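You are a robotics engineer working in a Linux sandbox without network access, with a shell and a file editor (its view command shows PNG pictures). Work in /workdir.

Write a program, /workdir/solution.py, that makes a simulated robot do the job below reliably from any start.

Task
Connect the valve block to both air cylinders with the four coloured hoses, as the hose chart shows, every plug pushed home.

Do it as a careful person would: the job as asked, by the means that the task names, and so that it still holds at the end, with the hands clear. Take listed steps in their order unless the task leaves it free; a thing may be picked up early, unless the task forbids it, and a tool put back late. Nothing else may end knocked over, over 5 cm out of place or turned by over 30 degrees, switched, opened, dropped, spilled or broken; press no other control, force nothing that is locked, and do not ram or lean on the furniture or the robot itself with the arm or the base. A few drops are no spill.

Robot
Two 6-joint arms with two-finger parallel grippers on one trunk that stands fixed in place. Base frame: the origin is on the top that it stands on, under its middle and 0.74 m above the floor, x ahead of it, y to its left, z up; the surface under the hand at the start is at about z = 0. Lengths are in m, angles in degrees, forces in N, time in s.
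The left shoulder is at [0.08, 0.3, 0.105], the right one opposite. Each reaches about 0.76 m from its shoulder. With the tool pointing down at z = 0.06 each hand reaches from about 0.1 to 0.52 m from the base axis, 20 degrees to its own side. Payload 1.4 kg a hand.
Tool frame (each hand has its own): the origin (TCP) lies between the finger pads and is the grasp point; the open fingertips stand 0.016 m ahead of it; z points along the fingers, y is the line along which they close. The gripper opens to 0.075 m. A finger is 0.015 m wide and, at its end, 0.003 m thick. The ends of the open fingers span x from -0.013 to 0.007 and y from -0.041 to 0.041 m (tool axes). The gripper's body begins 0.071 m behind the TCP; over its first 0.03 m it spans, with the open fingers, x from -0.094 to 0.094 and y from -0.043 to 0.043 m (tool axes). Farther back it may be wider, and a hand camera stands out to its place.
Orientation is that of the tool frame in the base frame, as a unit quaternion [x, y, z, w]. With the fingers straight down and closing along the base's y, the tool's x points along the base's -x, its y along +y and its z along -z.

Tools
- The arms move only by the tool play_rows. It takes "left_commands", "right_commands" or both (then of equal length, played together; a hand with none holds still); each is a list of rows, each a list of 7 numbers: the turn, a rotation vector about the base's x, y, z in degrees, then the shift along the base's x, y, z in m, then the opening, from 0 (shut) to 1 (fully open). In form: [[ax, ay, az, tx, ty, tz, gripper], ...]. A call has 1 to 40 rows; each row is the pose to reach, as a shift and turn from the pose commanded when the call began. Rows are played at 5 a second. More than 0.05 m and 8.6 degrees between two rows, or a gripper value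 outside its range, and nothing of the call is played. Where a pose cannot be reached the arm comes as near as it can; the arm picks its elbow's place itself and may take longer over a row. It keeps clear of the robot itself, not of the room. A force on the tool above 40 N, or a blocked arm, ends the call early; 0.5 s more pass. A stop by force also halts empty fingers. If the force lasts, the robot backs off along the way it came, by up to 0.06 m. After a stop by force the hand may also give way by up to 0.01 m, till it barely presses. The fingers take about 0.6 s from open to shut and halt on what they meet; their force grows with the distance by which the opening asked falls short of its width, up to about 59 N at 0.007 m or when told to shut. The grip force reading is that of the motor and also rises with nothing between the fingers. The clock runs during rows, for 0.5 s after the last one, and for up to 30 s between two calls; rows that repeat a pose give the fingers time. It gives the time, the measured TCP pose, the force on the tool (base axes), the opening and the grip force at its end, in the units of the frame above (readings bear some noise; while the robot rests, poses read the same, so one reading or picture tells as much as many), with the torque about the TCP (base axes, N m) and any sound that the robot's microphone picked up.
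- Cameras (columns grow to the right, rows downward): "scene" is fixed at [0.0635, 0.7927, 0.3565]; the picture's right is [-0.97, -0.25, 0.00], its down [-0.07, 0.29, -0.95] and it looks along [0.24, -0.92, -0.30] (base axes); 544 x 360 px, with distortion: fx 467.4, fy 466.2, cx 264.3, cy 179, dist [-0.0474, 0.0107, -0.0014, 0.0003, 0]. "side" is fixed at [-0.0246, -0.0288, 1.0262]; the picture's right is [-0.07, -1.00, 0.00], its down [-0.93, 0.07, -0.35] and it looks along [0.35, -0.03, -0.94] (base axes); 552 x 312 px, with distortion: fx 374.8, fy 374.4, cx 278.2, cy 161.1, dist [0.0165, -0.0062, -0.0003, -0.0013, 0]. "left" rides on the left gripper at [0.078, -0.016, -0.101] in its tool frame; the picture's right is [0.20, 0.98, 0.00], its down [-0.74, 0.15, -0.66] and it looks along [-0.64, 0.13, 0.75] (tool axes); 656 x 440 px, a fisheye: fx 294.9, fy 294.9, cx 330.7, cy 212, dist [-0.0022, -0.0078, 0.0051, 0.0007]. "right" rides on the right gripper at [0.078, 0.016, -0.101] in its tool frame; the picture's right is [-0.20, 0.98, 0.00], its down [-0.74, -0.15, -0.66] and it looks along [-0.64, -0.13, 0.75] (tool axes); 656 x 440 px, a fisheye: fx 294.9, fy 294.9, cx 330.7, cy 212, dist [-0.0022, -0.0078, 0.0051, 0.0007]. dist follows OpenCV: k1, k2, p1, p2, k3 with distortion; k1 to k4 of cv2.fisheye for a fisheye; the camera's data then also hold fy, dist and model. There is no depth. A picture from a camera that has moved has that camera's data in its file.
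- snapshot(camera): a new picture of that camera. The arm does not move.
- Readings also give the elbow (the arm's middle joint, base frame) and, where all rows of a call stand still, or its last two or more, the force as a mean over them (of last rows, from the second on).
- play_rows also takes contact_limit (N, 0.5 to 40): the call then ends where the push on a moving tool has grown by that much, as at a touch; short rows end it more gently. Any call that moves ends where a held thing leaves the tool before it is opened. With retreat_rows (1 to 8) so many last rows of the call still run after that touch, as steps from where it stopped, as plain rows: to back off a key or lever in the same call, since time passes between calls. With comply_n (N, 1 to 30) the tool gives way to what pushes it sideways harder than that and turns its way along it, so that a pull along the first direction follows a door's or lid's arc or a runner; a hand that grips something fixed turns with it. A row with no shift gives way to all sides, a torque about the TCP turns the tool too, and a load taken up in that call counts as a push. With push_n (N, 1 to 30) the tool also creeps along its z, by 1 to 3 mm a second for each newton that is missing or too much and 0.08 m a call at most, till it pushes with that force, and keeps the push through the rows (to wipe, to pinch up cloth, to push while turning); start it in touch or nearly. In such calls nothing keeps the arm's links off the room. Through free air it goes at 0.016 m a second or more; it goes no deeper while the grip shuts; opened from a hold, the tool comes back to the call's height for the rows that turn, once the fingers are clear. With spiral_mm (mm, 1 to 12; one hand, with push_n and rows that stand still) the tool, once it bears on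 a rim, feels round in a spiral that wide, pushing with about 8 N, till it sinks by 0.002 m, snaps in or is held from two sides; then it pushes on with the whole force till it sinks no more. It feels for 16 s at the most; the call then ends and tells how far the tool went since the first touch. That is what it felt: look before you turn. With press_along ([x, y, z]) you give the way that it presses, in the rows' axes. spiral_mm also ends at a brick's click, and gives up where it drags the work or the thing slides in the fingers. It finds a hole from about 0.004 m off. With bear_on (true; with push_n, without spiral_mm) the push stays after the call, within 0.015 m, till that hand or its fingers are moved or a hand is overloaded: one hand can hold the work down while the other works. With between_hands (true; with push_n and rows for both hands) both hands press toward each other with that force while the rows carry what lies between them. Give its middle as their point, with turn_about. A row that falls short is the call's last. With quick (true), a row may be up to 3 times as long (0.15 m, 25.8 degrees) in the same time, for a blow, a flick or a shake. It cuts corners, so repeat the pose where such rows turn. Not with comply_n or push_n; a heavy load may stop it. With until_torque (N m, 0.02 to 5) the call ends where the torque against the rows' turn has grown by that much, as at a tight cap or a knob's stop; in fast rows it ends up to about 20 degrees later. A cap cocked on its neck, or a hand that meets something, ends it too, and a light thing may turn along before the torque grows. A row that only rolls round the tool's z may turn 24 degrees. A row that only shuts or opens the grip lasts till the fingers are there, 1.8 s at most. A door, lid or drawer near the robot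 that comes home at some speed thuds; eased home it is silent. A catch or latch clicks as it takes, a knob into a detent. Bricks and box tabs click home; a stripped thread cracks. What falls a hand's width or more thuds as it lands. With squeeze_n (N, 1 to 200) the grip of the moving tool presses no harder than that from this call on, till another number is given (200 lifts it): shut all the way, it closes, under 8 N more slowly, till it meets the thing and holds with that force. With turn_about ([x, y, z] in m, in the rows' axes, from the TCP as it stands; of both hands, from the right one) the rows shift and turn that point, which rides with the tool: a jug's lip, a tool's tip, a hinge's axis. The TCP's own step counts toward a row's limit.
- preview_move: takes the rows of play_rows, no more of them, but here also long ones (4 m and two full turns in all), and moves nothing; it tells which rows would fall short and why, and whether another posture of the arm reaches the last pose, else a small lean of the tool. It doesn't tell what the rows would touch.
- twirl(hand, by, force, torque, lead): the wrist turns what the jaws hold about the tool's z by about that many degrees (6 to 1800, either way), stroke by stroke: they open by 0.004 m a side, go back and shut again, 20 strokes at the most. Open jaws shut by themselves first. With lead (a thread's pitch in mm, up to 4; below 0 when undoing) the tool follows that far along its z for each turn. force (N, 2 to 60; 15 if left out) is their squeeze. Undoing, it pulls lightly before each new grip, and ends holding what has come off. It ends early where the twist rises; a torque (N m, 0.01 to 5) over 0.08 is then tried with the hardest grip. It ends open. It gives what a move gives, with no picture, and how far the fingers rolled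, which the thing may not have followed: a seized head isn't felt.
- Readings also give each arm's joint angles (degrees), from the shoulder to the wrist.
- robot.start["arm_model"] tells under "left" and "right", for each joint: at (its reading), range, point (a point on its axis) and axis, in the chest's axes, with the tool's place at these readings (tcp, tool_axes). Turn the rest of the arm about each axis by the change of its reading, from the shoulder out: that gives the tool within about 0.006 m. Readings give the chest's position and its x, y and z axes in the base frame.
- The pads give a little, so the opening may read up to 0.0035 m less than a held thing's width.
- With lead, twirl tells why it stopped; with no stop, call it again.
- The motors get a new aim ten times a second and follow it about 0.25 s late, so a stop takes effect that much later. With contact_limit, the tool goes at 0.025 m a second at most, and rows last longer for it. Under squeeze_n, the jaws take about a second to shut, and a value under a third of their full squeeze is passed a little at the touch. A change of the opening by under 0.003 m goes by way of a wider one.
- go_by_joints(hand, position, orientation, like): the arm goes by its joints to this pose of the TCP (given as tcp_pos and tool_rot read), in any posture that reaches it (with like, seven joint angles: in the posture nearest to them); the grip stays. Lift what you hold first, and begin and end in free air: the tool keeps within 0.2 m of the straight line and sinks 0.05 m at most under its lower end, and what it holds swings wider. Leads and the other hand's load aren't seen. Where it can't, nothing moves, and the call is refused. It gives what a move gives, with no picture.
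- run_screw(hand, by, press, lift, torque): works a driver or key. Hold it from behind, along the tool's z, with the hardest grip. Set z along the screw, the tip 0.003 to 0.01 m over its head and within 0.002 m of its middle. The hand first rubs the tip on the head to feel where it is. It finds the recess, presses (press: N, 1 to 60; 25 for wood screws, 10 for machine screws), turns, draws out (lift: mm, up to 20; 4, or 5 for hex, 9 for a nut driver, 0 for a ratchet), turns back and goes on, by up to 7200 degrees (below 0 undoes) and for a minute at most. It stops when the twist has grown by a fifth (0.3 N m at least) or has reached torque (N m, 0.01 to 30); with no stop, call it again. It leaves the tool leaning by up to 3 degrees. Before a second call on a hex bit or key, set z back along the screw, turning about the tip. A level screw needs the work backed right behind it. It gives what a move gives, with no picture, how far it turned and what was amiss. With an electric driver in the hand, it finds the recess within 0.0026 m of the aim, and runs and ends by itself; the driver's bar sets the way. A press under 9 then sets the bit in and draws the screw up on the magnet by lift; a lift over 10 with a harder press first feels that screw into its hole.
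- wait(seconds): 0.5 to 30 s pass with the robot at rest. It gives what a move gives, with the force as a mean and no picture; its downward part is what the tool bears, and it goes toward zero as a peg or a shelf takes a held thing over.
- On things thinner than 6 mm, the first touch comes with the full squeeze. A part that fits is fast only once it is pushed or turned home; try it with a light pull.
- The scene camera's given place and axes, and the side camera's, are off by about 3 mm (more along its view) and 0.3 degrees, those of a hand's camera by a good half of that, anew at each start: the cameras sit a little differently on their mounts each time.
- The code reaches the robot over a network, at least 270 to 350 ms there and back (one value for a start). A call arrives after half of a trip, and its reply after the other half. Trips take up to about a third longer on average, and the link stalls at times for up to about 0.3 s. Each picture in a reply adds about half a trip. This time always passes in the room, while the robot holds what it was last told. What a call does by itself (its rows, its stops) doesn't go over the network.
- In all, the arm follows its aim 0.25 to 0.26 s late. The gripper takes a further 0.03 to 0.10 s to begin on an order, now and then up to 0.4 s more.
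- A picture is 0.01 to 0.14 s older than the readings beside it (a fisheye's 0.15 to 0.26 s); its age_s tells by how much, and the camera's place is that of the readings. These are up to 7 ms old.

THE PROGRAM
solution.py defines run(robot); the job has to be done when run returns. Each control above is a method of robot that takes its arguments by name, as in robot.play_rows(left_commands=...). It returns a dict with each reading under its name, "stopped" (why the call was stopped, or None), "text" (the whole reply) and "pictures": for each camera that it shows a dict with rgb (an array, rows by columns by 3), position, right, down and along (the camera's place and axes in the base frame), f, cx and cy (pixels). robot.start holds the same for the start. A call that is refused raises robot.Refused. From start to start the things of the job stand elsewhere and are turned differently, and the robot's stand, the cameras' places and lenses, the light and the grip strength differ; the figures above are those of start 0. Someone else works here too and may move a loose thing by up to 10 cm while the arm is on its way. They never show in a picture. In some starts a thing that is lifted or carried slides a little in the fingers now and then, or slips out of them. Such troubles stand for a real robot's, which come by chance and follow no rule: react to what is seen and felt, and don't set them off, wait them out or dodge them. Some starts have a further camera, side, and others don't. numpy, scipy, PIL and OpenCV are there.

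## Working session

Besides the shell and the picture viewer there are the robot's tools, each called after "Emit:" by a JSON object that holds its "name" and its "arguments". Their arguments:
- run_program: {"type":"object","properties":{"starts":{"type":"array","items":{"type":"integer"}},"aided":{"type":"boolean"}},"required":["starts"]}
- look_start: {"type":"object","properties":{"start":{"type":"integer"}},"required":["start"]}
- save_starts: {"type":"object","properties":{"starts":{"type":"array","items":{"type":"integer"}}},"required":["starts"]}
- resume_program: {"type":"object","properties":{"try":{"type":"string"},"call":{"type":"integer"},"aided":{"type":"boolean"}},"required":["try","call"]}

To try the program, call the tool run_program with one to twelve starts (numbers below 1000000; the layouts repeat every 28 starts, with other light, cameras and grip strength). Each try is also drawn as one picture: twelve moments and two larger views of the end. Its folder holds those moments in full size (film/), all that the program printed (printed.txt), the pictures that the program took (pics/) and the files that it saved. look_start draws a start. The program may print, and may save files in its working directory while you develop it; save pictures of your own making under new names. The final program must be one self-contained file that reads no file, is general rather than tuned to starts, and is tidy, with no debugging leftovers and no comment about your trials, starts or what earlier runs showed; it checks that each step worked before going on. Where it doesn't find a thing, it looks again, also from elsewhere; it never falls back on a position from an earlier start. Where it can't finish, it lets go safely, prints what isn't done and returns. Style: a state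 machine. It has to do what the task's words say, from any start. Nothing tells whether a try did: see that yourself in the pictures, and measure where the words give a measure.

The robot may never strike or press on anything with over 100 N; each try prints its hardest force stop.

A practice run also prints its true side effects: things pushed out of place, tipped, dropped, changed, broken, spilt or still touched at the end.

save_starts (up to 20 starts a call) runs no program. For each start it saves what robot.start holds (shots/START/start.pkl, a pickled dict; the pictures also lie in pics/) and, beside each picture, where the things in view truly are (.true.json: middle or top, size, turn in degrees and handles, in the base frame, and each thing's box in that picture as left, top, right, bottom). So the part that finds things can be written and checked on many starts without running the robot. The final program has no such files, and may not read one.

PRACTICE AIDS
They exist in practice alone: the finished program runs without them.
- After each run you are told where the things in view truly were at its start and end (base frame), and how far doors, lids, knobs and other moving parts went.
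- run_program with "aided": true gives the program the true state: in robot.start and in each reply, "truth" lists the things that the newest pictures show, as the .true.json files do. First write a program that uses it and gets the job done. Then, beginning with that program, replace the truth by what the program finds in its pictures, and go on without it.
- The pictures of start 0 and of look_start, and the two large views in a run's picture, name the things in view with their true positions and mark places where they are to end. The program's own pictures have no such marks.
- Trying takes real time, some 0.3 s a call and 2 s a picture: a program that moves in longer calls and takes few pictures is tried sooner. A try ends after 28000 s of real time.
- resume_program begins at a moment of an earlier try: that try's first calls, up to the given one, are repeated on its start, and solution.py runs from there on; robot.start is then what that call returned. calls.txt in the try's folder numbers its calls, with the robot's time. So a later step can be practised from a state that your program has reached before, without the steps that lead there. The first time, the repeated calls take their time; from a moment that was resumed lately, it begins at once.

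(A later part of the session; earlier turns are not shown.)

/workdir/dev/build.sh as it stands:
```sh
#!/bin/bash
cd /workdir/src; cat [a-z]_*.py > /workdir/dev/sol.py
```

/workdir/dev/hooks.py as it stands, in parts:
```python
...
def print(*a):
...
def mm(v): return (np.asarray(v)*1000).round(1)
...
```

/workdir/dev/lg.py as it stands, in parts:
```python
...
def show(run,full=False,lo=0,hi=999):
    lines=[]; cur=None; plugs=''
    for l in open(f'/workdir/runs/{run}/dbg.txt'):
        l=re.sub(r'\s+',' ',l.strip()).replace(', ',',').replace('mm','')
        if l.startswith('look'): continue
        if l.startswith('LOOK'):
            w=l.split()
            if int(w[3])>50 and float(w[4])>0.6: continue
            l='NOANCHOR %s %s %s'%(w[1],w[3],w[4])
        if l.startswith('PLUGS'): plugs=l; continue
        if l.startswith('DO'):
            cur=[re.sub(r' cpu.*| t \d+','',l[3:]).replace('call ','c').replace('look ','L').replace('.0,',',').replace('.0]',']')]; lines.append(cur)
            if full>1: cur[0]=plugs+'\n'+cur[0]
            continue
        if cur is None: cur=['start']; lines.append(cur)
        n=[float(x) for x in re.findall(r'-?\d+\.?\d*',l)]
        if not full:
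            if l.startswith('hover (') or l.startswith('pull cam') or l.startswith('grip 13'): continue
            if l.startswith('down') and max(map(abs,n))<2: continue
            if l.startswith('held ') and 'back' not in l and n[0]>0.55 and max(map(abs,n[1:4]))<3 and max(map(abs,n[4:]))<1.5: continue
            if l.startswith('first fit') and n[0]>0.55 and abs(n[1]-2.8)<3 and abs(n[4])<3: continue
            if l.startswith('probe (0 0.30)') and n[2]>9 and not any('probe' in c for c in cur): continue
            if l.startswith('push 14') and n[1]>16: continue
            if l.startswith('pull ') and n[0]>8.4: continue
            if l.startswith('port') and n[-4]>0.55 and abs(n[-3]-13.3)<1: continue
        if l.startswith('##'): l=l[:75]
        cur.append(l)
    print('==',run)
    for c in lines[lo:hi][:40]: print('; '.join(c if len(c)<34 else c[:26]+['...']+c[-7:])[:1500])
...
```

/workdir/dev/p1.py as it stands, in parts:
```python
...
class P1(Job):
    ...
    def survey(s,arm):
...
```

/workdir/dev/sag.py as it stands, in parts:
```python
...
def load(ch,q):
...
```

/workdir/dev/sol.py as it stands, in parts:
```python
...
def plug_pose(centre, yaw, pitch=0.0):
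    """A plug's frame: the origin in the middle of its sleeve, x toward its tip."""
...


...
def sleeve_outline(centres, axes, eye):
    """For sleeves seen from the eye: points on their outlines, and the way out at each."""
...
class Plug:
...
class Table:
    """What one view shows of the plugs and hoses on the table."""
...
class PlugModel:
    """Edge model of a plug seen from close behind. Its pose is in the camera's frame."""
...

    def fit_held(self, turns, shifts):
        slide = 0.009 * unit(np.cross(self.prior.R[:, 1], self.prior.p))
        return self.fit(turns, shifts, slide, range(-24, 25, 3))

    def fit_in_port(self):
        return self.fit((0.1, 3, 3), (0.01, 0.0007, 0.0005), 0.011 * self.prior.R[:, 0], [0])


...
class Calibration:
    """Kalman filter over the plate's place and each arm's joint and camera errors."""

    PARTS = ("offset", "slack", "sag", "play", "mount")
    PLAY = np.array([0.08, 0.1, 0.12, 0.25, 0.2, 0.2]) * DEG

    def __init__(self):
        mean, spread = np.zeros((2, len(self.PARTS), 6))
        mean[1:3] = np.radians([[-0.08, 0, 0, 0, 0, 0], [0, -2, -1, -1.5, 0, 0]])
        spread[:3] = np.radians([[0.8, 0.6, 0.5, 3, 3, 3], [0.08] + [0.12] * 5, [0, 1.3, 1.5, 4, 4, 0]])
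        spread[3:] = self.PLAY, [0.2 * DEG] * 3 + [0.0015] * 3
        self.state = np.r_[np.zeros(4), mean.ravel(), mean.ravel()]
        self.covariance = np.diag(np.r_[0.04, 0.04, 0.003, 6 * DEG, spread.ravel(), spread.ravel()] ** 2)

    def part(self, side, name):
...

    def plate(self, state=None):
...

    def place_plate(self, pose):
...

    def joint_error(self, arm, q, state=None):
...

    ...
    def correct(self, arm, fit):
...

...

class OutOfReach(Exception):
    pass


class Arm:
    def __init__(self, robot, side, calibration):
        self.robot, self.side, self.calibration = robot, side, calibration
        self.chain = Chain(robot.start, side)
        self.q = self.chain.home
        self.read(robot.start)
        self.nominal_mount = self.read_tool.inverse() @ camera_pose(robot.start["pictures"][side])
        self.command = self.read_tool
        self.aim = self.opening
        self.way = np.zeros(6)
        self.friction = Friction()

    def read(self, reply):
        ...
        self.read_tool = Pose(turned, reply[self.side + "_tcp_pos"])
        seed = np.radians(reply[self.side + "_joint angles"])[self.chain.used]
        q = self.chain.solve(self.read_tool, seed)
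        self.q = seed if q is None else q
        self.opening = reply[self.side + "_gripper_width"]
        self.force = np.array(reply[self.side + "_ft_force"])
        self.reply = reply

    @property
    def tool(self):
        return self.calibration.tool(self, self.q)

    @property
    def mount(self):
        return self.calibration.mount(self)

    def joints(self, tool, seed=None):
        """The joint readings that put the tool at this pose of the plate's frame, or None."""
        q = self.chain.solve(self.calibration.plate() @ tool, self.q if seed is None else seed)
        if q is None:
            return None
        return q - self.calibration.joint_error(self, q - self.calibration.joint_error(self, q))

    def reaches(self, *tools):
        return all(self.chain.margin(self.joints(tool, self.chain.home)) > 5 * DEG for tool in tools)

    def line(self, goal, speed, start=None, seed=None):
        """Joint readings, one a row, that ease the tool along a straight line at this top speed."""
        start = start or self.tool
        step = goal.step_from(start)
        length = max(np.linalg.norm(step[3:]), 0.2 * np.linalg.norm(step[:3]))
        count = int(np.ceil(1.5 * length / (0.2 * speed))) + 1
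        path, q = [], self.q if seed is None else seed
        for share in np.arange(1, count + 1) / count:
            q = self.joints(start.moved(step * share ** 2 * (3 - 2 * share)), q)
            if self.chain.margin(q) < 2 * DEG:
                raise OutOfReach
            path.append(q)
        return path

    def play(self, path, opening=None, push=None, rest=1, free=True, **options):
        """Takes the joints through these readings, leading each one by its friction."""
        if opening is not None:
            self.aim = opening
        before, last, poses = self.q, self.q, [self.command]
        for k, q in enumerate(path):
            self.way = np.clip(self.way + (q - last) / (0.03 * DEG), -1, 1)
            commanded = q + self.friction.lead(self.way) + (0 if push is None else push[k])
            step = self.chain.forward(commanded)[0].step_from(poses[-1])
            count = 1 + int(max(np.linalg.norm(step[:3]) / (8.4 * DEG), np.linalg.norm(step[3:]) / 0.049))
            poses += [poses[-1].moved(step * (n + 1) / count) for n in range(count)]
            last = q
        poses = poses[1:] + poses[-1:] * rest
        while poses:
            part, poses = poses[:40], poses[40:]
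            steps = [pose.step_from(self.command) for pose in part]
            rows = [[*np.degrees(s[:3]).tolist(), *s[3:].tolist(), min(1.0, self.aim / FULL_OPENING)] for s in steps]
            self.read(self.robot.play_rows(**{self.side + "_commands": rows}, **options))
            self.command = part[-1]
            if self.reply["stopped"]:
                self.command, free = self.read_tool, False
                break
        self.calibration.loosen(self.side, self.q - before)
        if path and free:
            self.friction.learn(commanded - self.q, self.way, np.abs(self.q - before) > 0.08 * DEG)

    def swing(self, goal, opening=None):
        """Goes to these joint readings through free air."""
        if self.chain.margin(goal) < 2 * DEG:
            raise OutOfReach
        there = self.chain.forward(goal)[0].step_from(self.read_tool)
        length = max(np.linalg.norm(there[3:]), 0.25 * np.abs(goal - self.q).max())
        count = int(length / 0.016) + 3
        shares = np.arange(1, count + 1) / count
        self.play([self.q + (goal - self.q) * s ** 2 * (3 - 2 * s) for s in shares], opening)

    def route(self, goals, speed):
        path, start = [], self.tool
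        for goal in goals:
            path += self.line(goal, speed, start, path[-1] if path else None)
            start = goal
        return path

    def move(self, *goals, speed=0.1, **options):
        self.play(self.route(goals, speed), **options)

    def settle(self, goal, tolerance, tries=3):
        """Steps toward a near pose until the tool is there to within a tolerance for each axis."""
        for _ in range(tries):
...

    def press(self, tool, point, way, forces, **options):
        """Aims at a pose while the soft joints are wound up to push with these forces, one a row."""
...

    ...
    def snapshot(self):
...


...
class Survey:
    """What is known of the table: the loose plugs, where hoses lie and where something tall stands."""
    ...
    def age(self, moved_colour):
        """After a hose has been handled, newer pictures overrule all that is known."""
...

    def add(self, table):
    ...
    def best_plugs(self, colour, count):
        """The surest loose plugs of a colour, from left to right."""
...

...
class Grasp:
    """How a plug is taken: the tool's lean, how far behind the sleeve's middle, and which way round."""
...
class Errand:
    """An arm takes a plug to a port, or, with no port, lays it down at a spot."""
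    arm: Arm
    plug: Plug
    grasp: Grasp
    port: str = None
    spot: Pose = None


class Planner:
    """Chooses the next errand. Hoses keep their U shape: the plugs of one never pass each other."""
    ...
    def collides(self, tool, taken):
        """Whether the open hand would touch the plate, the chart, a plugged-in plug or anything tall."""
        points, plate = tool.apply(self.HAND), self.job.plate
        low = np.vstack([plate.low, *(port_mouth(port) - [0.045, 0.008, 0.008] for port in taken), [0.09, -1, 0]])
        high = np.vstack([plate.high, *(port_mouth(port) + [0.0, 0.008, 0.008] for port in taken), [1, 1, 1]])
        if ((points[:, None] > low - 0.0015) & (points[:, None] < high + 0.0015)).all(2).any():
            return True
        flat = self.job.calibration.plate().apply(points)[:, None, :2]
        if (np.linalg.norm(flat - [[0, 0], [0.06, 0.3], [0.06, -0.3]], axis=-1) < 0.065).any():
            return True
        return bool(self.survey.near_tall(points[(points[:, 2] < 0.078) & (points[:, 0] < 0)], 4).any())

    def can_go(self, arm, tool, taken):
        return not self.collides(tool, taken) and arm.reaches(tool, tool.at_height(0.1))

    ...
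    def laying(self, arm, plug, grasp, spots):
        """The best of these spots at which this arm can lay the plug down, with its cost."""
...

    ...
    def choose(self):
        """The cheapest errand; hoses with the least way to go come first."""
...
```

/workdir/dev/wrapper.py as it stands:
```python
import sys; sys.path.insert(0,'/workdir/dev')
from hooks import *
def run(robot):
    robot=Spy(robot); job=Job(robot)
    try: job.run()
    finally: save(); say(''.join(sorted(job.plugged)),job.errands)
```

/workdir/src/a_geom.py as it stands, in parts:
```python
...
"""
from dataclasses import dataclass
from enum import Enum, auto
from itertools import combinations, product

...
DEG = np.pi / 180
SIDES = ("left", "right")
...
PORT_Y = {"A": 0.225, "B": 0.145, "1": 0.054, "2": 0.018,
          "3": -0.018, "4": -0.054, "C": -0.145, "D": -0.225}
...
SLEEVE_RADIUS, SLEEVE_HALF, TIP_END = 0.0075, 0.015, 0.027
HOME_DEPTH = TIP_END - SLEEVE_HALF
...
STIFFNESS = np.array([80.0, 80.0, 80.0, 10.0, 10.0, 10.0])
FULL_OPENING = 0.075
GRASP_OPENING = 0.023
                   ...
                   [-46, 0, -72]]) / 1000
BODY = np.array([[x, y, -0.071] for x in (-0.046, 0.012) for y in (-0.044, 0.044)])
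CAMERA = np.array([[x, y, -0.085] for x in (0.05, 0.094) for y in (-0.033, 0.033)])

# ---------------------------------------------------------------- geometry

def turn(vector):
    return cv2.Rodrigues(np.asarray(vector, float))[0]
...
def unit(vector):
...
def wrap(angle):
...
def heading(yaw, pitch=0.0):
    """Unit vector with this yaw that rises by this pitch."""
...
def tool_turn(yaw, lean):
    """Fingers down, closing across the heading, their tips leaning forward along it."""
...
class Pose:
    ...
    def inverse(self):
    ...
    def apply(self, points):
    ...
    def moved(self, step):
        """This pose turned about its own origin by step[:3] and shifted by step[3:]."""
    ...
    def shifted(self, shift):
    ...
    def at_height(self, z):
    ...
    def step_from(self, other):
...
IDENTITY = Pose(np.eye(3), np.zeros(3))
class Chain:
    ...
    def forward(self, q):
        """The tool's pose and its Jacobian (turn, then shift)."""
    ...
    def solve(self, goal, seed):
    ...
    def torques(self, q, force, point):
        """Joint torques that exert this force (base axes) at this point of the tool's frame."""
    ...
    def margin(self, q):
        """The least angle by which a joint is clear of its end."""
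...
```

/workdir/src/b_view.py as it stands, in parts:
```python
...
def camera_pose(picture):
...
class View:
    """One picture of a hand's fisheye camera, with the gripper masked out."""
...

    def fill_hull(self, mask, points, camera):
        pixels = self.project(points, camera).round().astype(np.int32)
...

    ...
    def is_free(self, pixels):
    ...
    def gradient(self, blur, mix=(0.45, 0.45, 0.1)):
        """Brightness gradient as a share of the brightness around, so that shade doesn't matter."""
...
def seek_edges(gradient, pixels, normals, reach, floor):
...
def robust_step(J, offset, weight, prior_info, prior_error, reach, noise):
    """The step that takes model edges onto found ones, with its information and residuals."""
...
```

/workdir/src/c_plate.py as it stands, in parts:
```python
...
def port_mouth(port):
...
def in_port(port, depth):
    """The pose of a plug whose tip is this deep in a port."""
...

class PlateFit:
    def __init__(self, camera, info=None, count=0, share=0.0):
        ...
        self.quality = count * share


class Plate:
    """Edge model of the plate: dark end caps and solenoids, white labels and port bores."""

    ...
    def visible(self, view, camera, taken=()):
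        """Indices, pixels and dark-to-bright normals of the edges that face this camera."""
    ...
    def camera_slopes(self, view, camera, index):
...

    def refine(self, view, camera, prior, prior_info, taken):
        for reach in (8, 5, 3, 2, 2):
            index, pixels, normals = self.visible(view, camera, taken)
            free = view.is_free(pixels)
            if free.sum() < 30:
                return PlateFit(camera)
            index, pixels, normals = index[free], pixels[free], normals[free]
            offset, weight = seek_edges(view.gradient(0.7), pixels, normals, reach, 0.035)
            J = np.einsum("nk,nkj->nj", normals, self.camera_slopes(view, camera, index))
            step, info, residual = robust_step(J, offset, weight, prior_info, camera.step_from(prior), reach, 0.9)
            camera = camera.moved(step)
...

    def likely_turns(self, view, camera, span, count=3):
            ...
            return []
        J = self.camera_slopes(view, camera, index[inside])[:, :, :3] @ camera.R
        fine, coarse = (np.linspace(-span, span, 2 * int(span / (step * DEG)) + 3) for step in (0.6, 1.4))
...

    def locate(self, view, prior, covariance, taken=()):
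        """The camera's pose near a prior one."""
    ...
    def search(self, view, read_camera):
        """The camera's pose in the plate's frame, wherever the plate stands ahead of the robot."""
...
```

```bash
cd /workdir && python3 - <<'E'
import re
def sub(f,a,b,n=1):
    s=open(f).read(); assert s.count(a)>=1,(f,a); open(f,'w').write(s.replace(a,b) if n==0 else s.replace(a,b,n))
A,B,C,D,E_,F,G=['src/'+x for x in ('a_geom.py','b_view.py','c_plate.py','d_plug.py','e_arm.py','f_plan.py','g_job.py')]
sub(A,'''BODY = np.array(''','''FINGER_EDGES = np.array([[[-10.3, 0.1, 10.7], [-34.3, 1.3, -16]], [[6.2, 2.7, 14.8], [6.1, 7.1, -9.9]],
                         [[6.2, 11, -20.1], [6.2, 20.3, -42.8]]]) / 1000
BODY = np.array(''')
sub(A,'''

# ---------------------------------------------------------------- geometry''','''FEET = np.array([[0.0, 0.0], [0.06, 0.3], [0.06, -0.3]])


# ---------------------------------------------------------------- geometry''')
sub(B,'''    def fill_hull(self''','''    def camera_slopes(self, points, camera):
        """How the pixels of points change as the camera turns and shifts: shape (n, 2, 6)."""
        slopes = self.slopes(points, camera)
        return np.concatenate([np.cross(slopes, (points - camera.p)[:, None]), -slopes], -1)

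    def fill_hull(self''')
open(B,'a').write('''

class CameraFit:
    """A camera's pose, its information matrix, and the count and share of model edges that were found."""

    def __init__(self, camera, info=None, count=0, share=0.0):
        self.camera, self.info, self.count, self.share = camera, info, count, share
        self.quality = count * share


def fit_camera(view, camera, points, pixels, normals, prior, prior_info, reach):
    """One step of the camera's pose toward the edges found within reach of a model's."""
    offset, weight = seek_edges(view.gradient(0.7), pixels, normals, reach, 0.035)
    J = np.einsum("nk,nkj->nj", normals, view.camera_slopes(points, camera))
    step, info, residual = robust_step(J, offset, weight, prior_info, camera.step_from(prior), reach, 0.9)
    good = (weight > 0) & (np.abs(residual) < 1)
    return CameraFit(camera.moved(step), info, good.sum(), good.mean())


def measured_mount(view):
    """The camera's pose in the tool's frame, from the outlines of the wide open fingers."""
    edges = [((a + (b - a) * share + Y * view.opening / 2) * [1, sign, 1], unit(b - a) * [1, sign, 1], Y * sign * bright)
             for sign in (-1, 1) for (a, b), bright in zip(FINGER_EDGES, (-1, 1, 1)) for share in np.linspace(0, 1, 8)]
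    points, along, bright = (np.array(column) for column in zip(*edges))
    info = np.diag(np.r_[[0.2 * DEG] * 3, [0.003] * 3] ** -2.0)
    fit = CameraFit(view.mount)
    for reach in (12, 8, 5, 3, 2):
        fit = fit_camera(view, fit.camera, points, *view.edges(points, along, bright, fit.camera), view.mount, info, reach)
    return fit.camera if fit.share > 0.6 else view.mount
''')
s=open(C).read()
s=re.sub(r'class PlateFit:.*?\n\n\nclass Plate:','class Plate:',s,flags=re.S)
s=re.sub(r'    def camera_slopes.*?\n\n    def refine.*?good.mean\(\)\)\n','''    def refine(self, view, camera, prior, prior_info, taken):
        fit = CameraFit(camera)
        for reach in (8, 5, 3, 2, 2):
            index, pixels, normals = self.visible(view, fit.camera, taken)
            free = view.is_free(pixels)
            if free.sum() < 30:
                return CameraFit(camera)
            fit = fit_camera(view, fit.camera, self.point[index[free]], pixels[free], normals[free], prior, prior_info, reach)
        return fit
''',s,flags=re.S)
s=s.replace('self.camera_slopes(view, camera, index[inside])','view.camera_slopes(self.point[index[inside]], camera)').replace('PlateFit','CameraFit')
open(C,'w').write(s)
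# arm
sub(E_,'''each arm's joint and camera errors''','''the errors of each arm's joints and hand''')
sub(E_,'"play", "mount")','"play", "hand")')
sub(E_,'[0.2 * DEG] * 3 + [0.0015] * 3','[0.2 * DEG] * 3 + [0.001] * 3')
s=open(E_).read()
s=re.sub(r'    def tool\(self, arm, q, state=None\):.*?        noise =','''    def hand(self, arm, state=None):
        state = self.state if state is None else state
        return IDENTITY.moved(state[self.part(arm.side, "hand")])

    def tool(self, arm, q, state=None):
        true_q = q + self.joint_error(arm, q, state)
        return self.plate(state).inverse() @ arm.chain.forward(true_q)[0] @ self.hand(arm, state)

    def predict(self, arm):
        """The camera's pose, its slopes against the state, and its covariance."""
        camera = arm.tool @ arm.mount
        G = np.zeros((6, len(self.state)))
        for k in np.r_[:4, self.part(arm.side, "offset").start:self.part(arm.side, "hand").stop]:
            state = self.state.copy()
            state[k] += 1e-5
            G[:, k] = (self.tool(arm, arm.q, state) @ arm.mount).step_from(camera) / 1e-5
        noise =''',s,flags=re.S)
s=s.replace('''        self.nominal_mount = self.read_tool.inverse() @ camera_pose(robot.start["pictures"][side])
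''','''        picture = robot.start["pictures"][side]
        self.mount = measured_mount(View(picture, self.read_tool.inverse() @ camera_pose(picture), self.opening))
''').replace('''    @property
    def mount(self):
        return self.calibration.mount(self)

''','').replace('''        q = self.chain.solve(self.calibration.plate() @ tool, self.q if seed is None else seed)
''','''        goal = self.calibration.plate() @ tool @ self.calibration.hand(self).inverse()
        q = self.chain.solve(goal, self.q if seed is None else seed)
''')
s=s.replace('''    def reaches(self, *tools):
        return all(self.chain.margin(self.joints(tool, self.chain.home)) > 5 * DEG for tool in tools)
''','''    def clearance(self, q):
        """By how much the fingers and the camera keep their distance from the robot's own feet."""
        points = self.chain.forward(q)[0].apply([[0, 0, 0], [0.094, 0, -0.085]])
        if points[1, 2] > 0.2:
            return np.inf
        return (np.linalg.norm(points[:, None, :2] - FEET, axis=-1).min(1) - [0.15, 0.085]).min()

    def reaches(self, *tools):
        """Whether the arm gets to these poses with room to spare."""
        solutions = (self.joints(tool, self.chain.home) for tool in tools)
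        return all(self.chain.margin(q) > 5 * DEG and self.clearance(q) > 0.012 for q in solutions)
''')
s=s.replace('''            if self.reply["stopped"]:
                self.command, free''','''            self.stopped = bool(self.reply["stopped"]) or "out of reach" in self.reply["text"]
            if self.stopped:
                self.command, free''').replace('''        self.aim = self.opening
''','''        self.aim = self.opening
        self.stopped = False
''')
s=re.sub(r'    def swing\(self.*?\n\n    def route','''    def swing(self, goal, opening=None):
        """Goes to these joint readings in an arch through free air."""
        if self.chain.margin(goal) < 2 * DEG:
            raise OutOfReach
        distance = np.linalg.norm(self.chain.forward(goal)[0].p - self.read_tool.p)
        count = int(max(distance, 0.25 * np.abs(goal - self.q).max()) / 0.016) + 3
        arch = -np.eye(6)[1] * min(0.4 * distance, 5 * DEG)
        self.play([self.q + (goal - self.q) * s + arch * 4 * s * (1 - s) for s in eased(count)], opening)
        if self.stopped:
            raise OutOfReach

    def rise(self, z):
        """Takes the hand straight up to this height, or else by the shoulder alone."""
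        if self.tool.p[2] > z - 0.01:
            return
        try:
            self.move(self.tool.shifted(-X * 0.005).at_height(z), free=False)
        except OutOfReach:
            step = np.eye(6)[1] * (z - self.tool.p[2]) / self.chain.forward(self.q)[1][5, 1]
            self.play([self.q + step * share for share in eased(8)], free=False)

    def route''',s,flags=re.S)
s=s.replace('''        for share in np.arange(1, count + 1) / count:
            q = self.joints(start.moved(step * share ** 2 * (3 - 2 * share)), q)
''','''        for share in eased(count):
            q = self.joints(start.moved(step * share), q)
''')
s=s.replace('''class OutOfReach(Exception):
    pass
''','''class OutOfReach(Exception):
    """The arm can't get to a pose."""


def eased(count):
    """Shares of a way, one a row, that start and end slowly."""
    shares = np.arange(1, count + 1) / count
    return shares ** 2 * (3 - 2 * shares)
''')
s=re.sub(r'    def press\(self.*?\n\n    def grip','''    def press(self, tools, point, forces, **options):
        """Aims at poses while the soft joints are wound up to exert forces at a point, one of each a row."""
        path, to_base = [self.joints(tool) for tool in tools], self.calibration.plate().R
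        if any(q is None for q in path):
            raise OutOfReach
        leads = [self.chain.torques(q, to_base @ force, point) / STIFFNESS for q, force in zip(path, forces)]
        self.play(path, push=leads, free=False, comply_n=30, **options)

    def grip''',s,flags=re.S)
open(E_,'w').write(s)
# planner
sub(F,'''        flat = self.job.calibration.plate().apply(points)[:, None, :2]
        if (np.linalg.norm(flat - [[0, 0], [0.06, 0.3], [0.06, -0.3]], axis=-1) < 0.065).any():
            return True
''','')
sub(F,'tool.at_height(0.1))','tool.at_height(0.11))')
sub(F,'''    spot: Pose = None
''','''    spot: Pose = None
    tries: int = 0
''')
# plug in port
sub(D,'''    def fit_held(self, turns, shifts):''','''    def fit_held(self, turns, shifts):''')
E
cat > src/g_job.py <<'E'


# ---------------------------------------------------------------- the job

class State(Enum):
    FIND_PLATE = auto()
    READ_CHART = auto()
    PLAN = auto()
    HOVER = auto()
    GRASP = auto()
    LIFT = auto()
    LAY_DOWN = auto()
    ALIGN = auto()
    ENTER = auto()
    PUSH_HOME = auto()
    BACK_OUT = auto()
    LET_GO = auto()
    CHECK_PORT = auto()
    GRASP_AT_PORT = auto()
    INSPECT = auto()
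    FINISH = auto()


class Lost(Exception):
    """The plug has left the fingers, or the arm was held back."""


class Job:
    # Poses of the left hand in the base frame, mirrored for the right: place, yaw and lean.
    PARK = ((0.22, 0.36, 0.19), 0, 18)
    PLATE_LOOKS = (((0.22, 0.12, 0.17), -10, 14), ((0.2, 0.2, 0.18), -35, 18), ((0.2, 0.05, 0.18), -20, 18))
    TABLE_LOOKS = ((((0.2, 0.24, 0.17), -10, 6), ((0.22, 0.07, 0.17), -25, 8)),
                   (((0.3, 0.3, 0.14), -30, 5), ((0.3, -0.04, 0.14), -40, 5), ((0.17, 0.12, 0.15), 10, -5)))
    # Poses over a port, from the steepest view down: x, z and lean.
    PORT_LOOKS = ((0.005, 0.11, 3), (-0.005, 0.11, 10), (-0.012, 0.105, 18), (-0.02, 0.09, 24))
    # Where the tip is slid to on the port's face, slide by slide: y and z in mm from the middle of the bore.
    AIMS = ((0, -0.4), (0, -0.4), (0, -0.4), (0, 1), (0, -1.8), (1.3, 0), (-1.3, 0), (0, 2.3), (0, -3))
    HOVER_Z, CARRY_Z, CLEAR_Z = 0.095, 0.075, 0.11
    MOST_ERRANDS, MOST_TRIES = 50, 3

    def __init__(self, robot):
        self.robot = robot
        self.plate = Plate()
        self.calibration = Calibration()
        self.arms = {side: Arm(robot, side, self.calibration) for side in SIDES}
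        self.arm = self.arms["right"]
        self.survey = Survey()
        self.planner = Planner(self)
        self.chart = {}
        self.plugged = {}
        self.unchecked = set(PORT_Y)
        self.errand = None
        self.errands = 0
        self.held = None

    def run(self):
        state = State.FIND_PLATE
        while state is not State.FINISH:
            try:
                state = getattr(self, state.name.lower())()
            except (Lost, OutOfReach):
                self.fail()
                state = State.LET_GO
        self.finish()

    # What is known.

    def free_ports(self, colour):
        return sorted((port for port in self.chart[colour] if port not in self.plugged), key=lambda p: -PORT_Y[p])

    def loose_plugs(self, colour=None):
        return [plug for each in ([colour] if colour else self.chart)
                for plug in self.survey.best_plugs(each, len(self.free_ports(each)))]

    def all_plugs_known(self):
        return sum(plug.score > 0.5 for plug in self.loose_plugs()) + len(self.plugged) == len(PORT_Y)

    def fail(self):
        if self.errand:
            self.planner.failures.append((self.errand.plug.colour, self.errand.plug.place, self.errand.grasp))

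    def note(self, *things):
        pass

    # Looking.

    def anchor(self, view, learn=True):
        """Works out the camera's pose from the plate in the picture, else from the arm's readings."""
        camera, _, covariance = self.calibration.predict(self.arm)
        loaded = np.diag([1 * DEG] * 3 + [0.003] * 3) ** 2 * (not learn)
        fit = self.plate.locate(view, camera, covariance + loaded, self.plugged)
        view.anchored = fit.share > 0.6 and fit.count > 35
        view.camera = fit.camera if view.anchored else camera
        view.fit, view.prediction = fit, (camera, _, covariance)
        if view.anchored and learn:
            self.calibration.correct(self.arm, fit)
        return view

    def look(self, learn=True):
        return self.anchor(self.arm.snapshot(), learn)

    def look_at_table(self):
        table = Table(self.look(), self.plugged)
        self.survey.add(table)
        return table

    def look_at_plug(self):
        """Looks at the plate and the held plug, which may have slid in the fingers."""
        view = self.look()
        share, pose = PlugModel(self.errand.plug.colour, view, self.held).fit_held((0.1, 8, 0.3), (0.002, 0.0002, 0.002))
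        step = pose.step_from(self.held)
        self.note("held", share, step)
        if share > 0.45 and (np.linalg.norm(step[:3]) > 2 * DEG or np.linalg.norm(np.cross(step[3:], unit(pose.p))) > 0.0005):
            self.held = pose
        return share > 0.45

    def look_at_tip(self):
        """Where the held plug's tip is, from the mouth of its port, while the arm bends under a push."""
        return (self.look(learn=False).camera @ self.held).apply(X * TIP_END) - port_mouth(self.errand.port)

    def look_at_port(self, port, colour):
        """How deep a plug of this colour sits in a port, or None if none is seen there."""
        tools = [Pose(tool_turn(0, lean * DEG), [x, PORT_Y[port], z]) for x, z, lean in self.PORT_LOOKS]
        for tool in filter(self.arm.reaches, tools):
            self.arm.swing(self.arm.joints(tool, self.arm.chain.home), GRASP_OPENING)
            view = self.look()
            share, depth = SeatedPlugModel(colour, view, port).depth()
            self.note("port", port, share, depth)
            if view.anchored and share > 0.5:
                return depth
        return None

    # Moving.

    def to_base_pose(self, place, yaw, lean, opening=GRASP_OPENING):
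        sign = 1 if self.arm.side == "left" else -1
        goal = Pose(tool_turn(sign * yaw * DEG, lean * DEG), np.multiply(place, [1, sign, 1]))
        self.arm.swing(self.arm.chain.solve(goal, self.arm.chain.home), opening)

    def use(self, arm):
        if arm is not self.arm:
            self.to_base_pose(*self.PARK)
            self.arm = arm

    def tool_for(self, plug_pose):
        """The tool's pose that puts the held plug at this pose."""
        return plug_pose @ (self.arm.mount @ self.held).inverse()

    def held_tip(self):
        """The held plug's tip in the tool's frame."""
        return (self.arm.mount @ self.held).apply(X * TIP_END)

    def carry(self, *tools, speed=0.1, **options):
        """Moves the held plug, and checks that it is still held and that nothing holds it back."""
        self.arm.move(*tools, speed=speed, **options)
        self.check_grip()
        if np.linalg.norm(self.arm.tool.p - tools[-1].p) > 0.015:
            self.note("held back", self.arm.tool.p - tools[-1].p)
            raise Lost

    def push(self, tool, forces, **options):
        """Pushes the held plug along its way into the port with these forces, one a row."""
        self.arm.press([tool] * len(forces), self.held_tip(), np.outer(forces, X), **options)
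        self.check_grip()

    def slide(self, shift):
        """Slides the tip over the port's face by this much and a little more, with a light push."""
        start, way, shares = self.arm.tool, unit(shift), np.linspace(0.1, 1, 10)
        self.arm.press([start.shifted((shift + 0.0015 * way) * share) for share in shares], self.held_tip(),
                       [6 * X + min(2.0, 6.5 * share) * way for share in shares])

    def rock(self, tool, force):
        """Rocks the held plug a little about its tip while pushing, which frees a cocked one."""
        tip = tool.apply(self.held_tip())
        turns = [turn(2 * DEG * axis) for axis in (Z, -Z, Y, -Y, 0 * X) for _ in range(3)]
        self.arm.press([Pose(R @ tool.R, tip + R @ (tool.p - tip)) for R in turns], self.held_tip(), [force * X] * len(turns))

    def check_grip(self):
        if self.arm.stopped or (self.arm.opening < 0.011 and not self.errand.grasp.on_hose):
            self.note("slipped", self.arm.opening)
            raise Lost

    def shut_on(self, plug):
        """Shuts the fingers on a plug and checks that they hold it."""
        arm, grasp = self.arm, self.errand.grasp
        self.survey.age(plug.colour)
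        self.unchecked = set(PORT_Y)
        arm.grip(0.0)
        self.note("grip", arm.opening)
        if not (0.0015 < arm.opening < 0.007 if grasp.on_hose else 0.012 < arm.opening < 0.0152):
            raise Lost
        view, across = self.look(), arm.tool.R[:, 1]
        centre = plug.place - (plug.place - arm.tool.p) @ across * across + Z * 0.001
        yaw = np.arctan2(-across[0], across[1]) + np.pi * grasp.reverse
        self.held = view.camera.inverse() @ plug_pose(centre, yaw)
        if self.errand.port:
            share, self.held = PlugModel(plug.colour, view, self.held).fit_held((0.1, 3, 1), (0.004, 0.001, 0.0007))
            self.note("first fit", share, (arm.mount @ self.held).p, float(np.degrees((view.camera @ self.held).R[2, 0])) / 1000)

    # The states.

    def find_plate(self):
        for arm in self.arms.values():
            self.use(arm)
            for pose in self.PLATE_LOOKS:
                self.to_base_pose(*pose, FULL_OPENING)
                view, read_camera = arm.snapshot(), arm.read_tool @ arm.mount
                fit = self.plate.search(view, read_camera)
                if fit.share > 0.78 and fit.count > 100:
                    break
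            else:
                return State.FINISH
            if arm.side == SIDES[0]:
                self.calibration.place_plate(read_camera @ fit.camera.inverse())
            camera, _, covariance = self.calibration.predict(arm)
            self.calibration.correct(arm, self.plate.refine(view, fit.camera, camera, np.linalg.inv(covariance), ()))
            for pose in self.TABLE_LOOKS[0]:
                self.to_base_pose(*pose)
                self.look_at_table()
        return State.READ_CHART

    def read_chart(self):
        self.chart = {"red": "1B", "blue": "2A", "yellow": "3D", "black": "4C"}
        return State.PLAN

    def plan(self):
        """Looks over the table, from more places while plugs are missing, and picks the next errand."""
        self.errand = None
        if len(self.plugged) == len(PORT_Y):
            return State.INSPECT
        self.errands += 1
        if self.errands > self.MOST_ERRANDS:
            return State.FINISH
        first = self.arm
        other = next(arm for arm in self.arms.values() if arm is not first)
        for arm, poses in ((first, 0), (other, 0), (other, 1), (first, 1)):
            if not self.all_plugs_known():
                self.use(arm)
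                for pose in self.TABLE_LOOKS[poses]:
                    self.to_base_pose(*pose)
                    self.look_at_table()
        self.errand = self.planner.choose()
        return State.HOVER if self.errand else State.INSPECT

    def hover(self):
        """Looks at the plug from just above, as it may have been moved."""
        errand = self.errand
        self.use(errand.arm)
        self.arm.swing(self.arm.joints(errand.grasp.tool(errand.plug.pose).at_height(self.HOVER_Z), self.arm.chain.home),
                       FULL_OPENING / 2)
        plugs = [plug for plug in self.look_at_table().plugs() if plug.colour == errand.plug.colour
                 and np.linalg.norm(plug.place - errand.plug.place) < 0.02]
        plug = max(plugs, key=lambda p: p.score, default=None)
        self.note("hover", plug and (plug.place, plug.yaw / DEG, plug.score))
        if plug is None or not self.planner.can_go(self.arm, errand.grasp.tool(plug.pose), self.plugged):
            self.fail()
            return State.PLAN
        if abs(wrap(plug.yaw - errand.plug.yaw)) > 25 * DEG:
            return State.PLAN
        errand.plug = plug
        return State.GRASP

    def grasp(self):
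        """Comes down shut and opens right over the plug, so that no other hose gets between the fingers."""
        arm, grasp, plug = self.arm, self.errand.grasp, self.errand.plug
        tool = grasp.tool(plug.pose)
        above = tool.shifted(Z * (0.008 if grasp.on_hose else 0.018))
        arm.move(tool.at_height(0.08), opening=0.0)
        arm.move(above)
        arm.grip(GRASP_OPENING)
        self.look()
        arm.settle(above, np.array([0.002, 0.002, 0.004]), 2)
        arm.move(tool.shifted(-Z * 0.0015), speed=0.04, free=False)
        self.note("down", arm.tool.p - tool.p)
        if arm.tool.p[2] - tool.p[2] > 0.0065:
            raise Lost
        self.shut_on(plug)
        return State.LIFT

    def lift(self):
        """Draws the plug back from under whatever lies over its tip, and lifts it."""
        plug, tool = self.errand.plug, self.arm.tool
        back = -0.02 * heading(plug.yaw)
        back[0] -= max(0.0, plug.pose.apply(X * TIP_END)[0] + back[0] + 0.012)
        if not self.arm.reaches(tool.shifted(back)):
            back *= 0
        self.carry(tool.shifted(back + Z * 0.005), tool.shifted(back).at_height(self.CARRY_Z), free=False)
        return State.ALIGN if self.errand.port else State.LAY_DOWN

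    def lay_down(self):
        errand = self.errand
        if errand.spot is None:
            spots = self.planner.spots(errand.plug, errand.port, None, True)
            errand.spot = self.planner.laying(self.arm, errand.plug, errand.grasp, spots)[1]
            if errand.spot is None:
                raise OutOfReach
            self.carry(self.arm.tool.shifted(-X * 0.015), speed=0.05, free=False)
        tool = errand.grasp.tool(errand.spot)
        self.carry(self.arm.tool.at_height(self.CARRY_Z), tool.at_height(self.CARRY_Z))
        self.arm.move(tool.shifted(Z * 0.001), speed=0.06, free=False)
        return State.LET_GO

    def align(self):
        port = self.errand.port
        above = self.tool_for(in_port(port, -0.02).shifted(Z * 0.028))
        self.carry(self.arm.tool.at_height(max(above.p[2], self.CARRY_Z)), above)
        seen = self.look_at_plug()
        home = self.tool_for(in_port(port, HOME_DEPTH))
        if not seen or not self.planner.can_go(self.arm, home, self.plugged):
            self.note("bad hold", seen)
            return State.LAY_DOWN
        self.carry(self.tool_for(in_port(port, -0.016)), self.tool_for(in_port(port, -0.01)), speed=0.06)
        self.look_at_plug()
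        return State.ENTER

    def enter(self):
        """Feels for the bore with a light push; where the tip meets the rim, it is slid toward the middle."""
        arm = self.arm
        near = self.tool_for(in_port(self.errand.port, -0.004).shifted(-Z * 0.0003))
        self.carry(near, speed=0.02)
        arm.settle(near, np.array([0.002, 0.0007, 0.0007]))
        arm.move(near.shifted(X * 0.005), speed=0.015, free=False, rest=0)
        self.push(near.shifted(X * 0.006), [1.5, 3, 4.5, 6, 7, 7])
        for aim in self.AIMS:
            tip = self.look_at_tip()
            self.note("tip", tip)
            if np.linalg.norm(tip[1:]) > 0.008:
                break
            if tip[0] > 0.005:
                return State.PUSH_HOME
            self.slide(np.r_[0, np.divide(aim, 1000) - tip[1:]])
            self.push(arm.tool.shifted(X * 0.002), [6, 8, 8])
        return State.BACK_OUT

    def push_home(self):
        """Pushes until the plug is deep enough, and tries it with a light pull."""
        arm, port, tip = self.arm, self.errand.port, self.held_tip()
        shift = np.clip(arm.tool.apply(tip) - port_mouth(port), -0.002, 0.002) * [0, 1, 1]
        home = self.tool_for(in_port(port, HOME_DEPTH).shifted(shift))
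        self.push(home, [8, 10, 12, 14, 14, 14, 14])
        depth = self.look_at_tip()[0]
        self.note("push", arm.tool.apply(tip)[0], depth, "snap" in arm.reply["text"], np.linalg.norm(arm.command.p - arm.read_tool.p), float(np.linalg.norm(arm.force)))
        if depth < HOME_DEPTH + 0.0005 or self.errand.tries:
            self.rock(home, 14)
            self.check_grip()
            depth = self.look_at_tip()[0]
            self.note("rock", arm.tool.apply(tip)[0], depth, "snap" in arm.reply["text"])
        self.push(home, [10, 6, 2, -2, -5, -8, -8, -8])
        pulled = self.look_at_tip()[0]
        self.note("pull", arm.tool.apply(tip)[0], pulled)
        if pulled < min(depth, HOME_DEPTH) - 0.003:
            return State.BACK_OUT
        self.push(home, [-4, 0, 3, 3, 0])
        return State.LET_GO

    def back_out(self):
        """Takes the tip off the port for a fresh start; after a few of those the plug is taken anew."""
        self.errand.tries += 1
        self.push(self.arm.tool, [4, 1, 0], rest=0)
        self.carry(self.tool_for(in_port(self.errand.port, -0.012)), speed=0.03, free=False)
        return State.ENTER if self.look_at_plug() and self.errand.tries < self.MOST_TRIES else State.LAY_DOWN

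    def let_go(self):
        """Opens the fingers, at the port or else low over the table, and takes the hand up."""
        arm, errand = self.arm, self.errand
        at_port = errand and errand.port and self.held and np.linalg.norm(
            arm.tool.apply(self.held_tip()) - port_mouth(errand.port) - X * HOME_DEPTH) < 0.016
        if arm.aim == 0 and arm.opening > 0.0015 and arm.tool.p[2] > 0.03 and not at_port:
            back = arm.tool.shifted(-X * max(0.0, arm.tool.p[0] + 0.07))
            with suppress(OutOfReach):
                arm.move(back, back.at_height(0.024), speed=0.06, free=False)
        if arm.aim < GRASP_OPENING:
            arm.grip(GRASP_OPENING)
        self.held = None
        arm.rise(self.CLEAR_Z)
        return State.CHECK_PORT if at_port else State.PLAN

    def check_port(self):
        """Looks at the port from above: its plug is home, needs another push or isn't there."""
        errand = self.errand
        self.unchecked.discard(errand.port)
        self.plugged.pop(errand.port, None)
        depth = self.look_at_port(errand.port, errand.plug.colour)
        if depth is None:
            return State.PLAN
        errand.plug = Plug(errand.plug.colour, in_port(errand.port, depth), 1.0)
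        self.plugged[errand.port] = errand.plug.colour
        if depth > HOME_DEPTH - 0.0015 or errand.tries >= self.MOST_TRIES:
            return State.PLAN
        errand.tries += 1
        return State.GRASP_AT_PORT

    def grasp_at_port(self):
        arm, errand = self.arm, self.errand
        errand.grasp = Grasp(20)
        tool = errand.grasp.tool(errand.plug.pose)
        arm.move(tool.at_height(self.HOVER_Z), tool.shifted(Z * 0.02))
        self.look()
        arm.settle(tool.shifted(Z * 0.02), np.array([0.002, 0.001, 0.004]), 2)
        arm.move(tool, speed=0.04)
        self.shut_on(errand.plug)
        return State.PUSH_HOME

    def inspect(self):
        """When there is nothing more to do, has every port looked at once more."""
        if not self.unchecked:
            return State.FINISH
        port = min(self.unchecked, key=lambda p: abs(PORT_Y[p] - self.arm.tool.p[1]))
        colour = next(colour for colour, ports in self.chart.items() if port in ports)
        plug = Plug(colour, in_port(port, HOME_DEPTH), 0.0)
        arms = sorted(self.arms.values(), key=lambda arm: arm is not self.arm)
        self.use(next((arm for arm in arms if arm.reaches(Grasp(20).tool(plug.pose).at_height(self.CLEAR_Z))), self.arm))
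        self.errand = Errand(self.arm, plug, Grasp(20), port)
        return State.CHECK_PORT

    def finish(self):
        with suppress(OutOfReach):
            self.to_base_pose(*self.PARK)
        for colour, ports in self.chart.items():
            for port in self.free_ports(colour):
                print(f"Not done: the {colour} hose is not plugged into port {port}.")


def run(robot):
    Job(robot).run()
E
python3 - <<'E'
s=open('/workdir/src/a_geom.py').read().replace('from dataclasses import','from contextlib import suppress\nfrom dataclasses import').replace('combinations, product','combinations'); open('/workdir/src/a_geom.py','w').write(s)
s=open('/workdir/src/d_plug.py').read()
i=s.index('\n    def fit_in_port')
s=s[:i]+'''

class SeatedPlugModel(PlugModel):
    """Edge model of a plug in a port, seen from above."""

    def __init__(self, colour, view, port):
        super().__init__(colour, view, view.camera.inverse() @ in_port(port, HOME_DEPTH - 0.004))

    def outline(self, pose):
        points, outward = sleeve_outline(pose.p, pose.R[:, 0], np.zeros(3))
        return points, unit(np.cross(points, outward)), outward

    def depth(self):
        """The share of edges found, and how deep the tip is in the port."""
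        share, pose = self.fit((0.1, 2, 3), (0.01, 0.0007, 0.0005), 0.01 * self.prior.R[:, 0], [0])
        return share, (self.view.camera @ pose).apply(X * TIP_END)[0]
'''
open('/workdir/src/d_plug.py','w').write(s)
s=open('/workdir/dev/lg.py').read()
a=s.index("            if l.startswith('probe"); b=s.index("        if l.startswith('##')")
s=s[:a]+'''            if l.startswith('tip') and n[0]>5 and not any('tip' in c for c in cur): continue
            if l.startswith('push') and n[1]>11.5: continue
            if l.startswith('rock') and n[1]>11.5: l='rock'
            if l.startswith('pull ') and n[1]>11: continue
            if l.startswith('port') and n[-2]>0.6 and abs(n[-1]-12.2)<0.9: continue
'''+s[b:]
open('/workdir/dev/lg.py','w').write(s)
E
bash dev/build.sh; cp dev/wrapper.py solution.py; cd dev; python3 - <<'E'
from data import *
import types
for k in (0,3,7):
    job=Job(types.SimpleNamespace(start=pickle.load(open('../shots/%d/start.pkl'%k,'rb')))); print([mm(a.mount.p) for a in job.arms.values()], job.arm.clearance(job.arm.q))
E
python3 -m pyflakes sol.py 2>&1 | head
```

```text
[array([ 77.8, -15.9, -98.1]), array([  75.1,   16.9, -100. ])] inf
[array([  77.3,  -17.5, -102.7]), array([  78.1,   15.7, -102.1])] inf
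[array([ 75.8, -14.6, -98.3]), array([ 77.6,  14.7, -99.7])] inf
python3.13: No module named pyflakes
```

```bash
cd /workdir && python3 - <<'E'
s=open('src/g_job.py').read()
s=s.replace('''        self.plugged.pop(errand.port, None)
        depth = self.look_at_port(errand.port, errand.plug.colour)
        if depth is None:
''','''        depth = self.look_at_port(errand.port, errand.plug.colour)
        if depth is None:
            self.plugged.pop(errand.port, None)
''')
open('src/g_job.py','w').write(s)
E
bash dev/build.sh
```

```text
(no output)
```

Emit:
{"name": "run_program", "arguments": {"starts": [0,3], "aided": true}}

```text
start 0: the program ran to its end; ended at 1845 s after 701 calls; force stops 0; side effects: none; picture: runs/022_start0/film.png
truly, at the start (base frame, m): yellow air hose middle [0.218, 0.183, 0.003]; yellow hose plug middle [0.329, 0.164, 0.008], turned -121.0 degrees; yellow hose plug middle [0.288, 0.095, 0.008], turned -121.0 degrees; blue air hose middle [0.285, -0.012, 0.003]; blue hose plug middle [0.398, -0.003, 0.008], turned -106.0 degrees; blue hose plug middle [0.376, -0.08, 0.008], turned -106.0 degrees; black air hose middle [0.304, -0.148, 0.003]; black hose plug middle [0.414, -0.12, 0.008], turned -97.0 degrees; black hose plug middle [0.405, -0.199, 0.008], turned -97.0 degrees; red air hose middle [0.191, -0.303, 0.003]; red hose plug middle [0.281, -0.235, 0.008], turned -74.0 degrees; red hose plug middle [0.303, -0.312, 0.008], turned -74.0 degrees; small yellow cylinder middle [0.36, 0.285, 0.035], turned -83.0 degrees; small yellow cylinder middle [0.435, 0.375, 0.035], turned -88.0 degrees; small yellow cylinder middle [0.34, 0.375, 0.035], turned -93.0 degrees; small yellow cylinder middle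 [0.265, 0.285, 0.035], turned -96.0 degrees
truly, at the end (base frame, m): yellow air hose middle [0.218, 0.183, 0.003]; yellow hose plug middle [0.329, 0.164, 0.008], turned -121.0 degrees; yellow hose plug middle [0.288, 0.095, 0.008], turned -121.0 degrees; blue air hose middle [0.356, 0.034, 0.017]; blue hose plug middle [0.448, 0.135, 0.036], turned -90.0 degrees; blue hose plug middle [0.448, -0.072, 0.036], turned -91.0 degrees; black air hose middle [0.344, -0.189, 0.018]; black hose plug middle [0.448, -0.144, 0.036], turned -90.0 degrees; black hose plug middle [0.448, -0.235, 0.036], turned -90.0 degrees; red air hose middle [0.343, 0.009, 0.018]; red hose plug middle [0.447, 0.055, 0.036], turned -90.0 degrees; red hose plug middle [0.445, -0.036, 0.036], turned -90.0 degrees; small yellow cylinder middle [0.245, 0.375, 0.035], turned -86.0 degrees; small yellow cylinder middle [0.265, 0.285, 0.035], turned -96.0 degrees; small yellow cylinder middle [0.34, 0.375, 0.035], turned -93.0 degrees; small yellow cylinder middle [0.36, 0.285, 0.035], turned -83.0 degrees
Not done: the red hose is not plugged into port B.
Not done: the yellow hose is not plugged into port 3.
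Not done: the yellow hose is not plugged into port D.
124AC 51

start 3: the program ran to its end; ended at 1072 s after 432 calls; force stops 0; side effects: none; picture: runs/022_start3/film.png
truly, at the start (base frame, m): yellow air hose middle [0.176, 0.265, 0.003]; yellow hose plug middle [0.289, 0.273, 0.008], turned -107.0 degrees; yellow hose plug middle [0.266, 0.197, 0.008], turned -107.0 degrees; blue air hose middle [0.199, 0.099, 0.003]; blue hose plug middle [0.308, 0.121, 0.008], turned -99.0 degrees; blue hose plug middle [0.297, 0.034, 0.008], turned -104.0 degrees; black air hose middle [0.252, 0.021, 0.004]; black hose plug middle [0.362, 0.039, 0.007], turned -105.0 degrees; black hose plug middle [0.348, -0.041, 0.007], turned -100.0 degrees; red air hose middle [0.226, -0.27, 0.003]; red hose plug middle [0.306, -0.191, 0.008], turned -66.0 degrees; red hose plug middle [0.338, -0.264, 0.008], turned -66.0 degrees; small yellow cylinder middle [0.31, 0.385, 0.035], turned -83.0 degrees; small yellow cylinder middle [0.385, 0.475, 0.035], turned -88.0 degrees; small yellow cylinder middle [0.215, 0.385, 0.035], turned -96.0 degrees; small yellow cylinder middle [0.29, 0.475, 0.035], turned -93.0 degrees
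truly, at the end (base frame, m): yellow air hose middle [0.307, -0.104, 0.02]; yellow hose plug middle [0.397, -0.008, 0.036], turned -90.0 degrees; yellow hose plug middle [0.398, -0.215, 0.036], turned -90.0 degrees; blue air hose middle [0.307, 0.132, 0.018]; blue hose plug middle [0.398, 0.235, 0.036], turned -90.0 degrees; blue hose plug middle [0.398, 0.028, 0.036], turned -90.0 degrees; black air hose middle [0.296, -0.091, 0.016]; black hose plug middle [0.398, -0.044, 0.036], turned -90.0 degrees; black hose plug middle [0.398, -0.135, 0.036], turned -90.0 degrees; red air hose middle [0.293, 0.112, 0.019]; red hose plug middle [0.397, 0.155, 0.036], turned -90.0 degrees; red hose plug middle [0.396, 0.064, 0.036], turned -91.0 degrees; small yellow cylinder middle [0.215, 0.385, 0.035], turned -96.0 degrees; small yellow cylinder middle [0.31, 0.385, 0.035], turned -83.0 degrees; small yellow cylinder middle [0.195, 0.475, 0.035], turned -86.0 degrees; small yellow cylinder middle [0.29, 0.475, 0.035], turned -93.0 degrees
1234ABCD 27
```

```bash
cd /workdir; python3 dev/lg.py 022_start0 022_start3
```

```text
== 022_start0
right bla(-50,-28,-5|0.66) 20/4/0 -> 4 c14 L4; rock; port 4 0.50 12.5; port 4 0.54 12.2
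right bla(-51,-111,0|0.77) 20/4/0 -> C c49 L17
right blu(-86,13,-15|0.61) 20/4/0 -> 2 c79 L26
left blu(-54,93,0|0.81) 20/4/0 -> A c111 L37
right red(-179,-148,17|0.95) 20/4/0 -> ([-110,60],0) c142 L46
right red(-158,-174,-57|0.82) 20/4/0 -> 1 c161 L51; rock
left red(-108,72,-1|0.92) 20/4/0 -> B c194 L63; down [-0.9,-4.4,1.4]; grip 2.1; EXC grasp Lost
right red(-99,107,-150|0.62) 8/0/1 -> ([-250,150],0) c210 L67
left red(-104,106,33|0.95) 20/4/0 -> B c213 L68; tip [-0.6,-2.0,0.0]; tip [8.1,0.5,-0.8]; port B 0.46 13.0; port B 0.38 13.2; EXC plan OutOfReach; EXC plan OutOfReach; EXC plan OutOfReach; EXC plan OutOfReach; EXC plan OutOfReach; EXC plan OutOfReach; EXC plan OutOfReach; EXC plan OutOfReach; EXC plan OutOfReach; EXC plan OutOfReach; EXC plan OutOfReach; EXC plan OutOfReach; EXC plan OutOfReach; EXC plan OutOfReach; EXC plan OutOfReach; EXC plan OutOfReach; EXC plan OutOfReach; EXC plan OutOfReach; EXC plan OutOfReach; EXC plan OutOfReach; EXC plan OutOfReach; ...; EXC plan OutOfReach; EXC plan OutOfReach; EXC plan OutOfReach; EXC plan OutOfReach; EXC plan OutOfReach; EXC plan OutOfReach; EXC plan OutOfReach
== 022_start3
right bla(-64,-49,-9|0.89) 20/4/0 -> C c14 L4; port C 0.54 12.5
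right bla(-48,31,0|0.78) 20/4/0 -> 4 c47 L15; port 4 0.58 12.8
left blu(-103,113,-8|0.93) 20/4/0 -> A c75 L24
left blu(-114,6,-62|0.56) 20/4/0 -> 2 c110 L35; tip [-0.0,-2.4,-0.1]; tip [8.6,0.3,-0.9]; port 2 0.60 13.0
right red(-105,-206,21|0.85) 20/4/0 -> ([-160,0],0) c143 L45
left red(-159,-1,24|0.89) 20/4/0 -> B c162 L50
left red(-160,-138,-87|0.76) 20/4/0 -> 1 c194 L61
left yel(-144,189,-17|0.94) 20/4/0 -> ([-120,-20],0) c223 L70
left yel(-144,207,51|1.00) 20/4/0 -> 3 c241 L75
right yel(-66,-58,6|0.87) 20/4/0 -> D c272 L86; hover None
right yel(-64,-57,4|0.78) 26/4/0 -> D c279 L89; hover None
right yel(-63,-57,6|0.75) 15/4/0 -> D c285 L92; hover None
right yel(-64,-57,5|0.76) 20/10/0 -> D c291 L95; hover None
right yel(-63,-57,6|0.77) 20/4/0 -> D c297 L98; hover None
right yel(-64,-57,6|0.77) 15/4/0 -> D c303 L101; hover None
right yel(-64,-57,3|0.77) 26/4/0 -> D c309 L104; hover None
right yel(-64,-57,5|0.78) 20/10/0 -> D c315 L107; hover None
right yel(-64,-57,3|0.80) 26/4/0 -> D c321 L110; hover None
right yel(-64,-57,3|0.80) 20/10/0 -> D c327 L113; hover None
right yel(-63,-57,4|0.77) 26/4/0 -> D c333 L116; hover None
right yel(-64,-57,6|0.77) 20/4/0 -> D c339 L119; hover None
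right yel(-63,-57,4|0.78) 34/4/0 -> ([-130,-230],0) c345 L122; hover None
right yel(-64,-58,2|0.77) 20/10/0 -> D c351 L125; hover None
right yel(-64,-57,5|0.77) 15/4/0 -> D c357 L128; hover None
right yel(-65,-57,3|0.78) 20/4/0 -> D c363 L131; hover None
right yel(-63,-57,5|0.78) 6/4/0 -> ([-130,-220],0) c369 L134; down [0.3,-0.4,3.4]
right yel(-119,-233,-47|0.83) 20/4/0 -> D c387 L139; port D 0.64 13.2; port 4 0.54 12.7; port 2 0.44 13.4; port 2 0.52 11.7; port 1 0.64 13.2; port A 0.60 13.0
```

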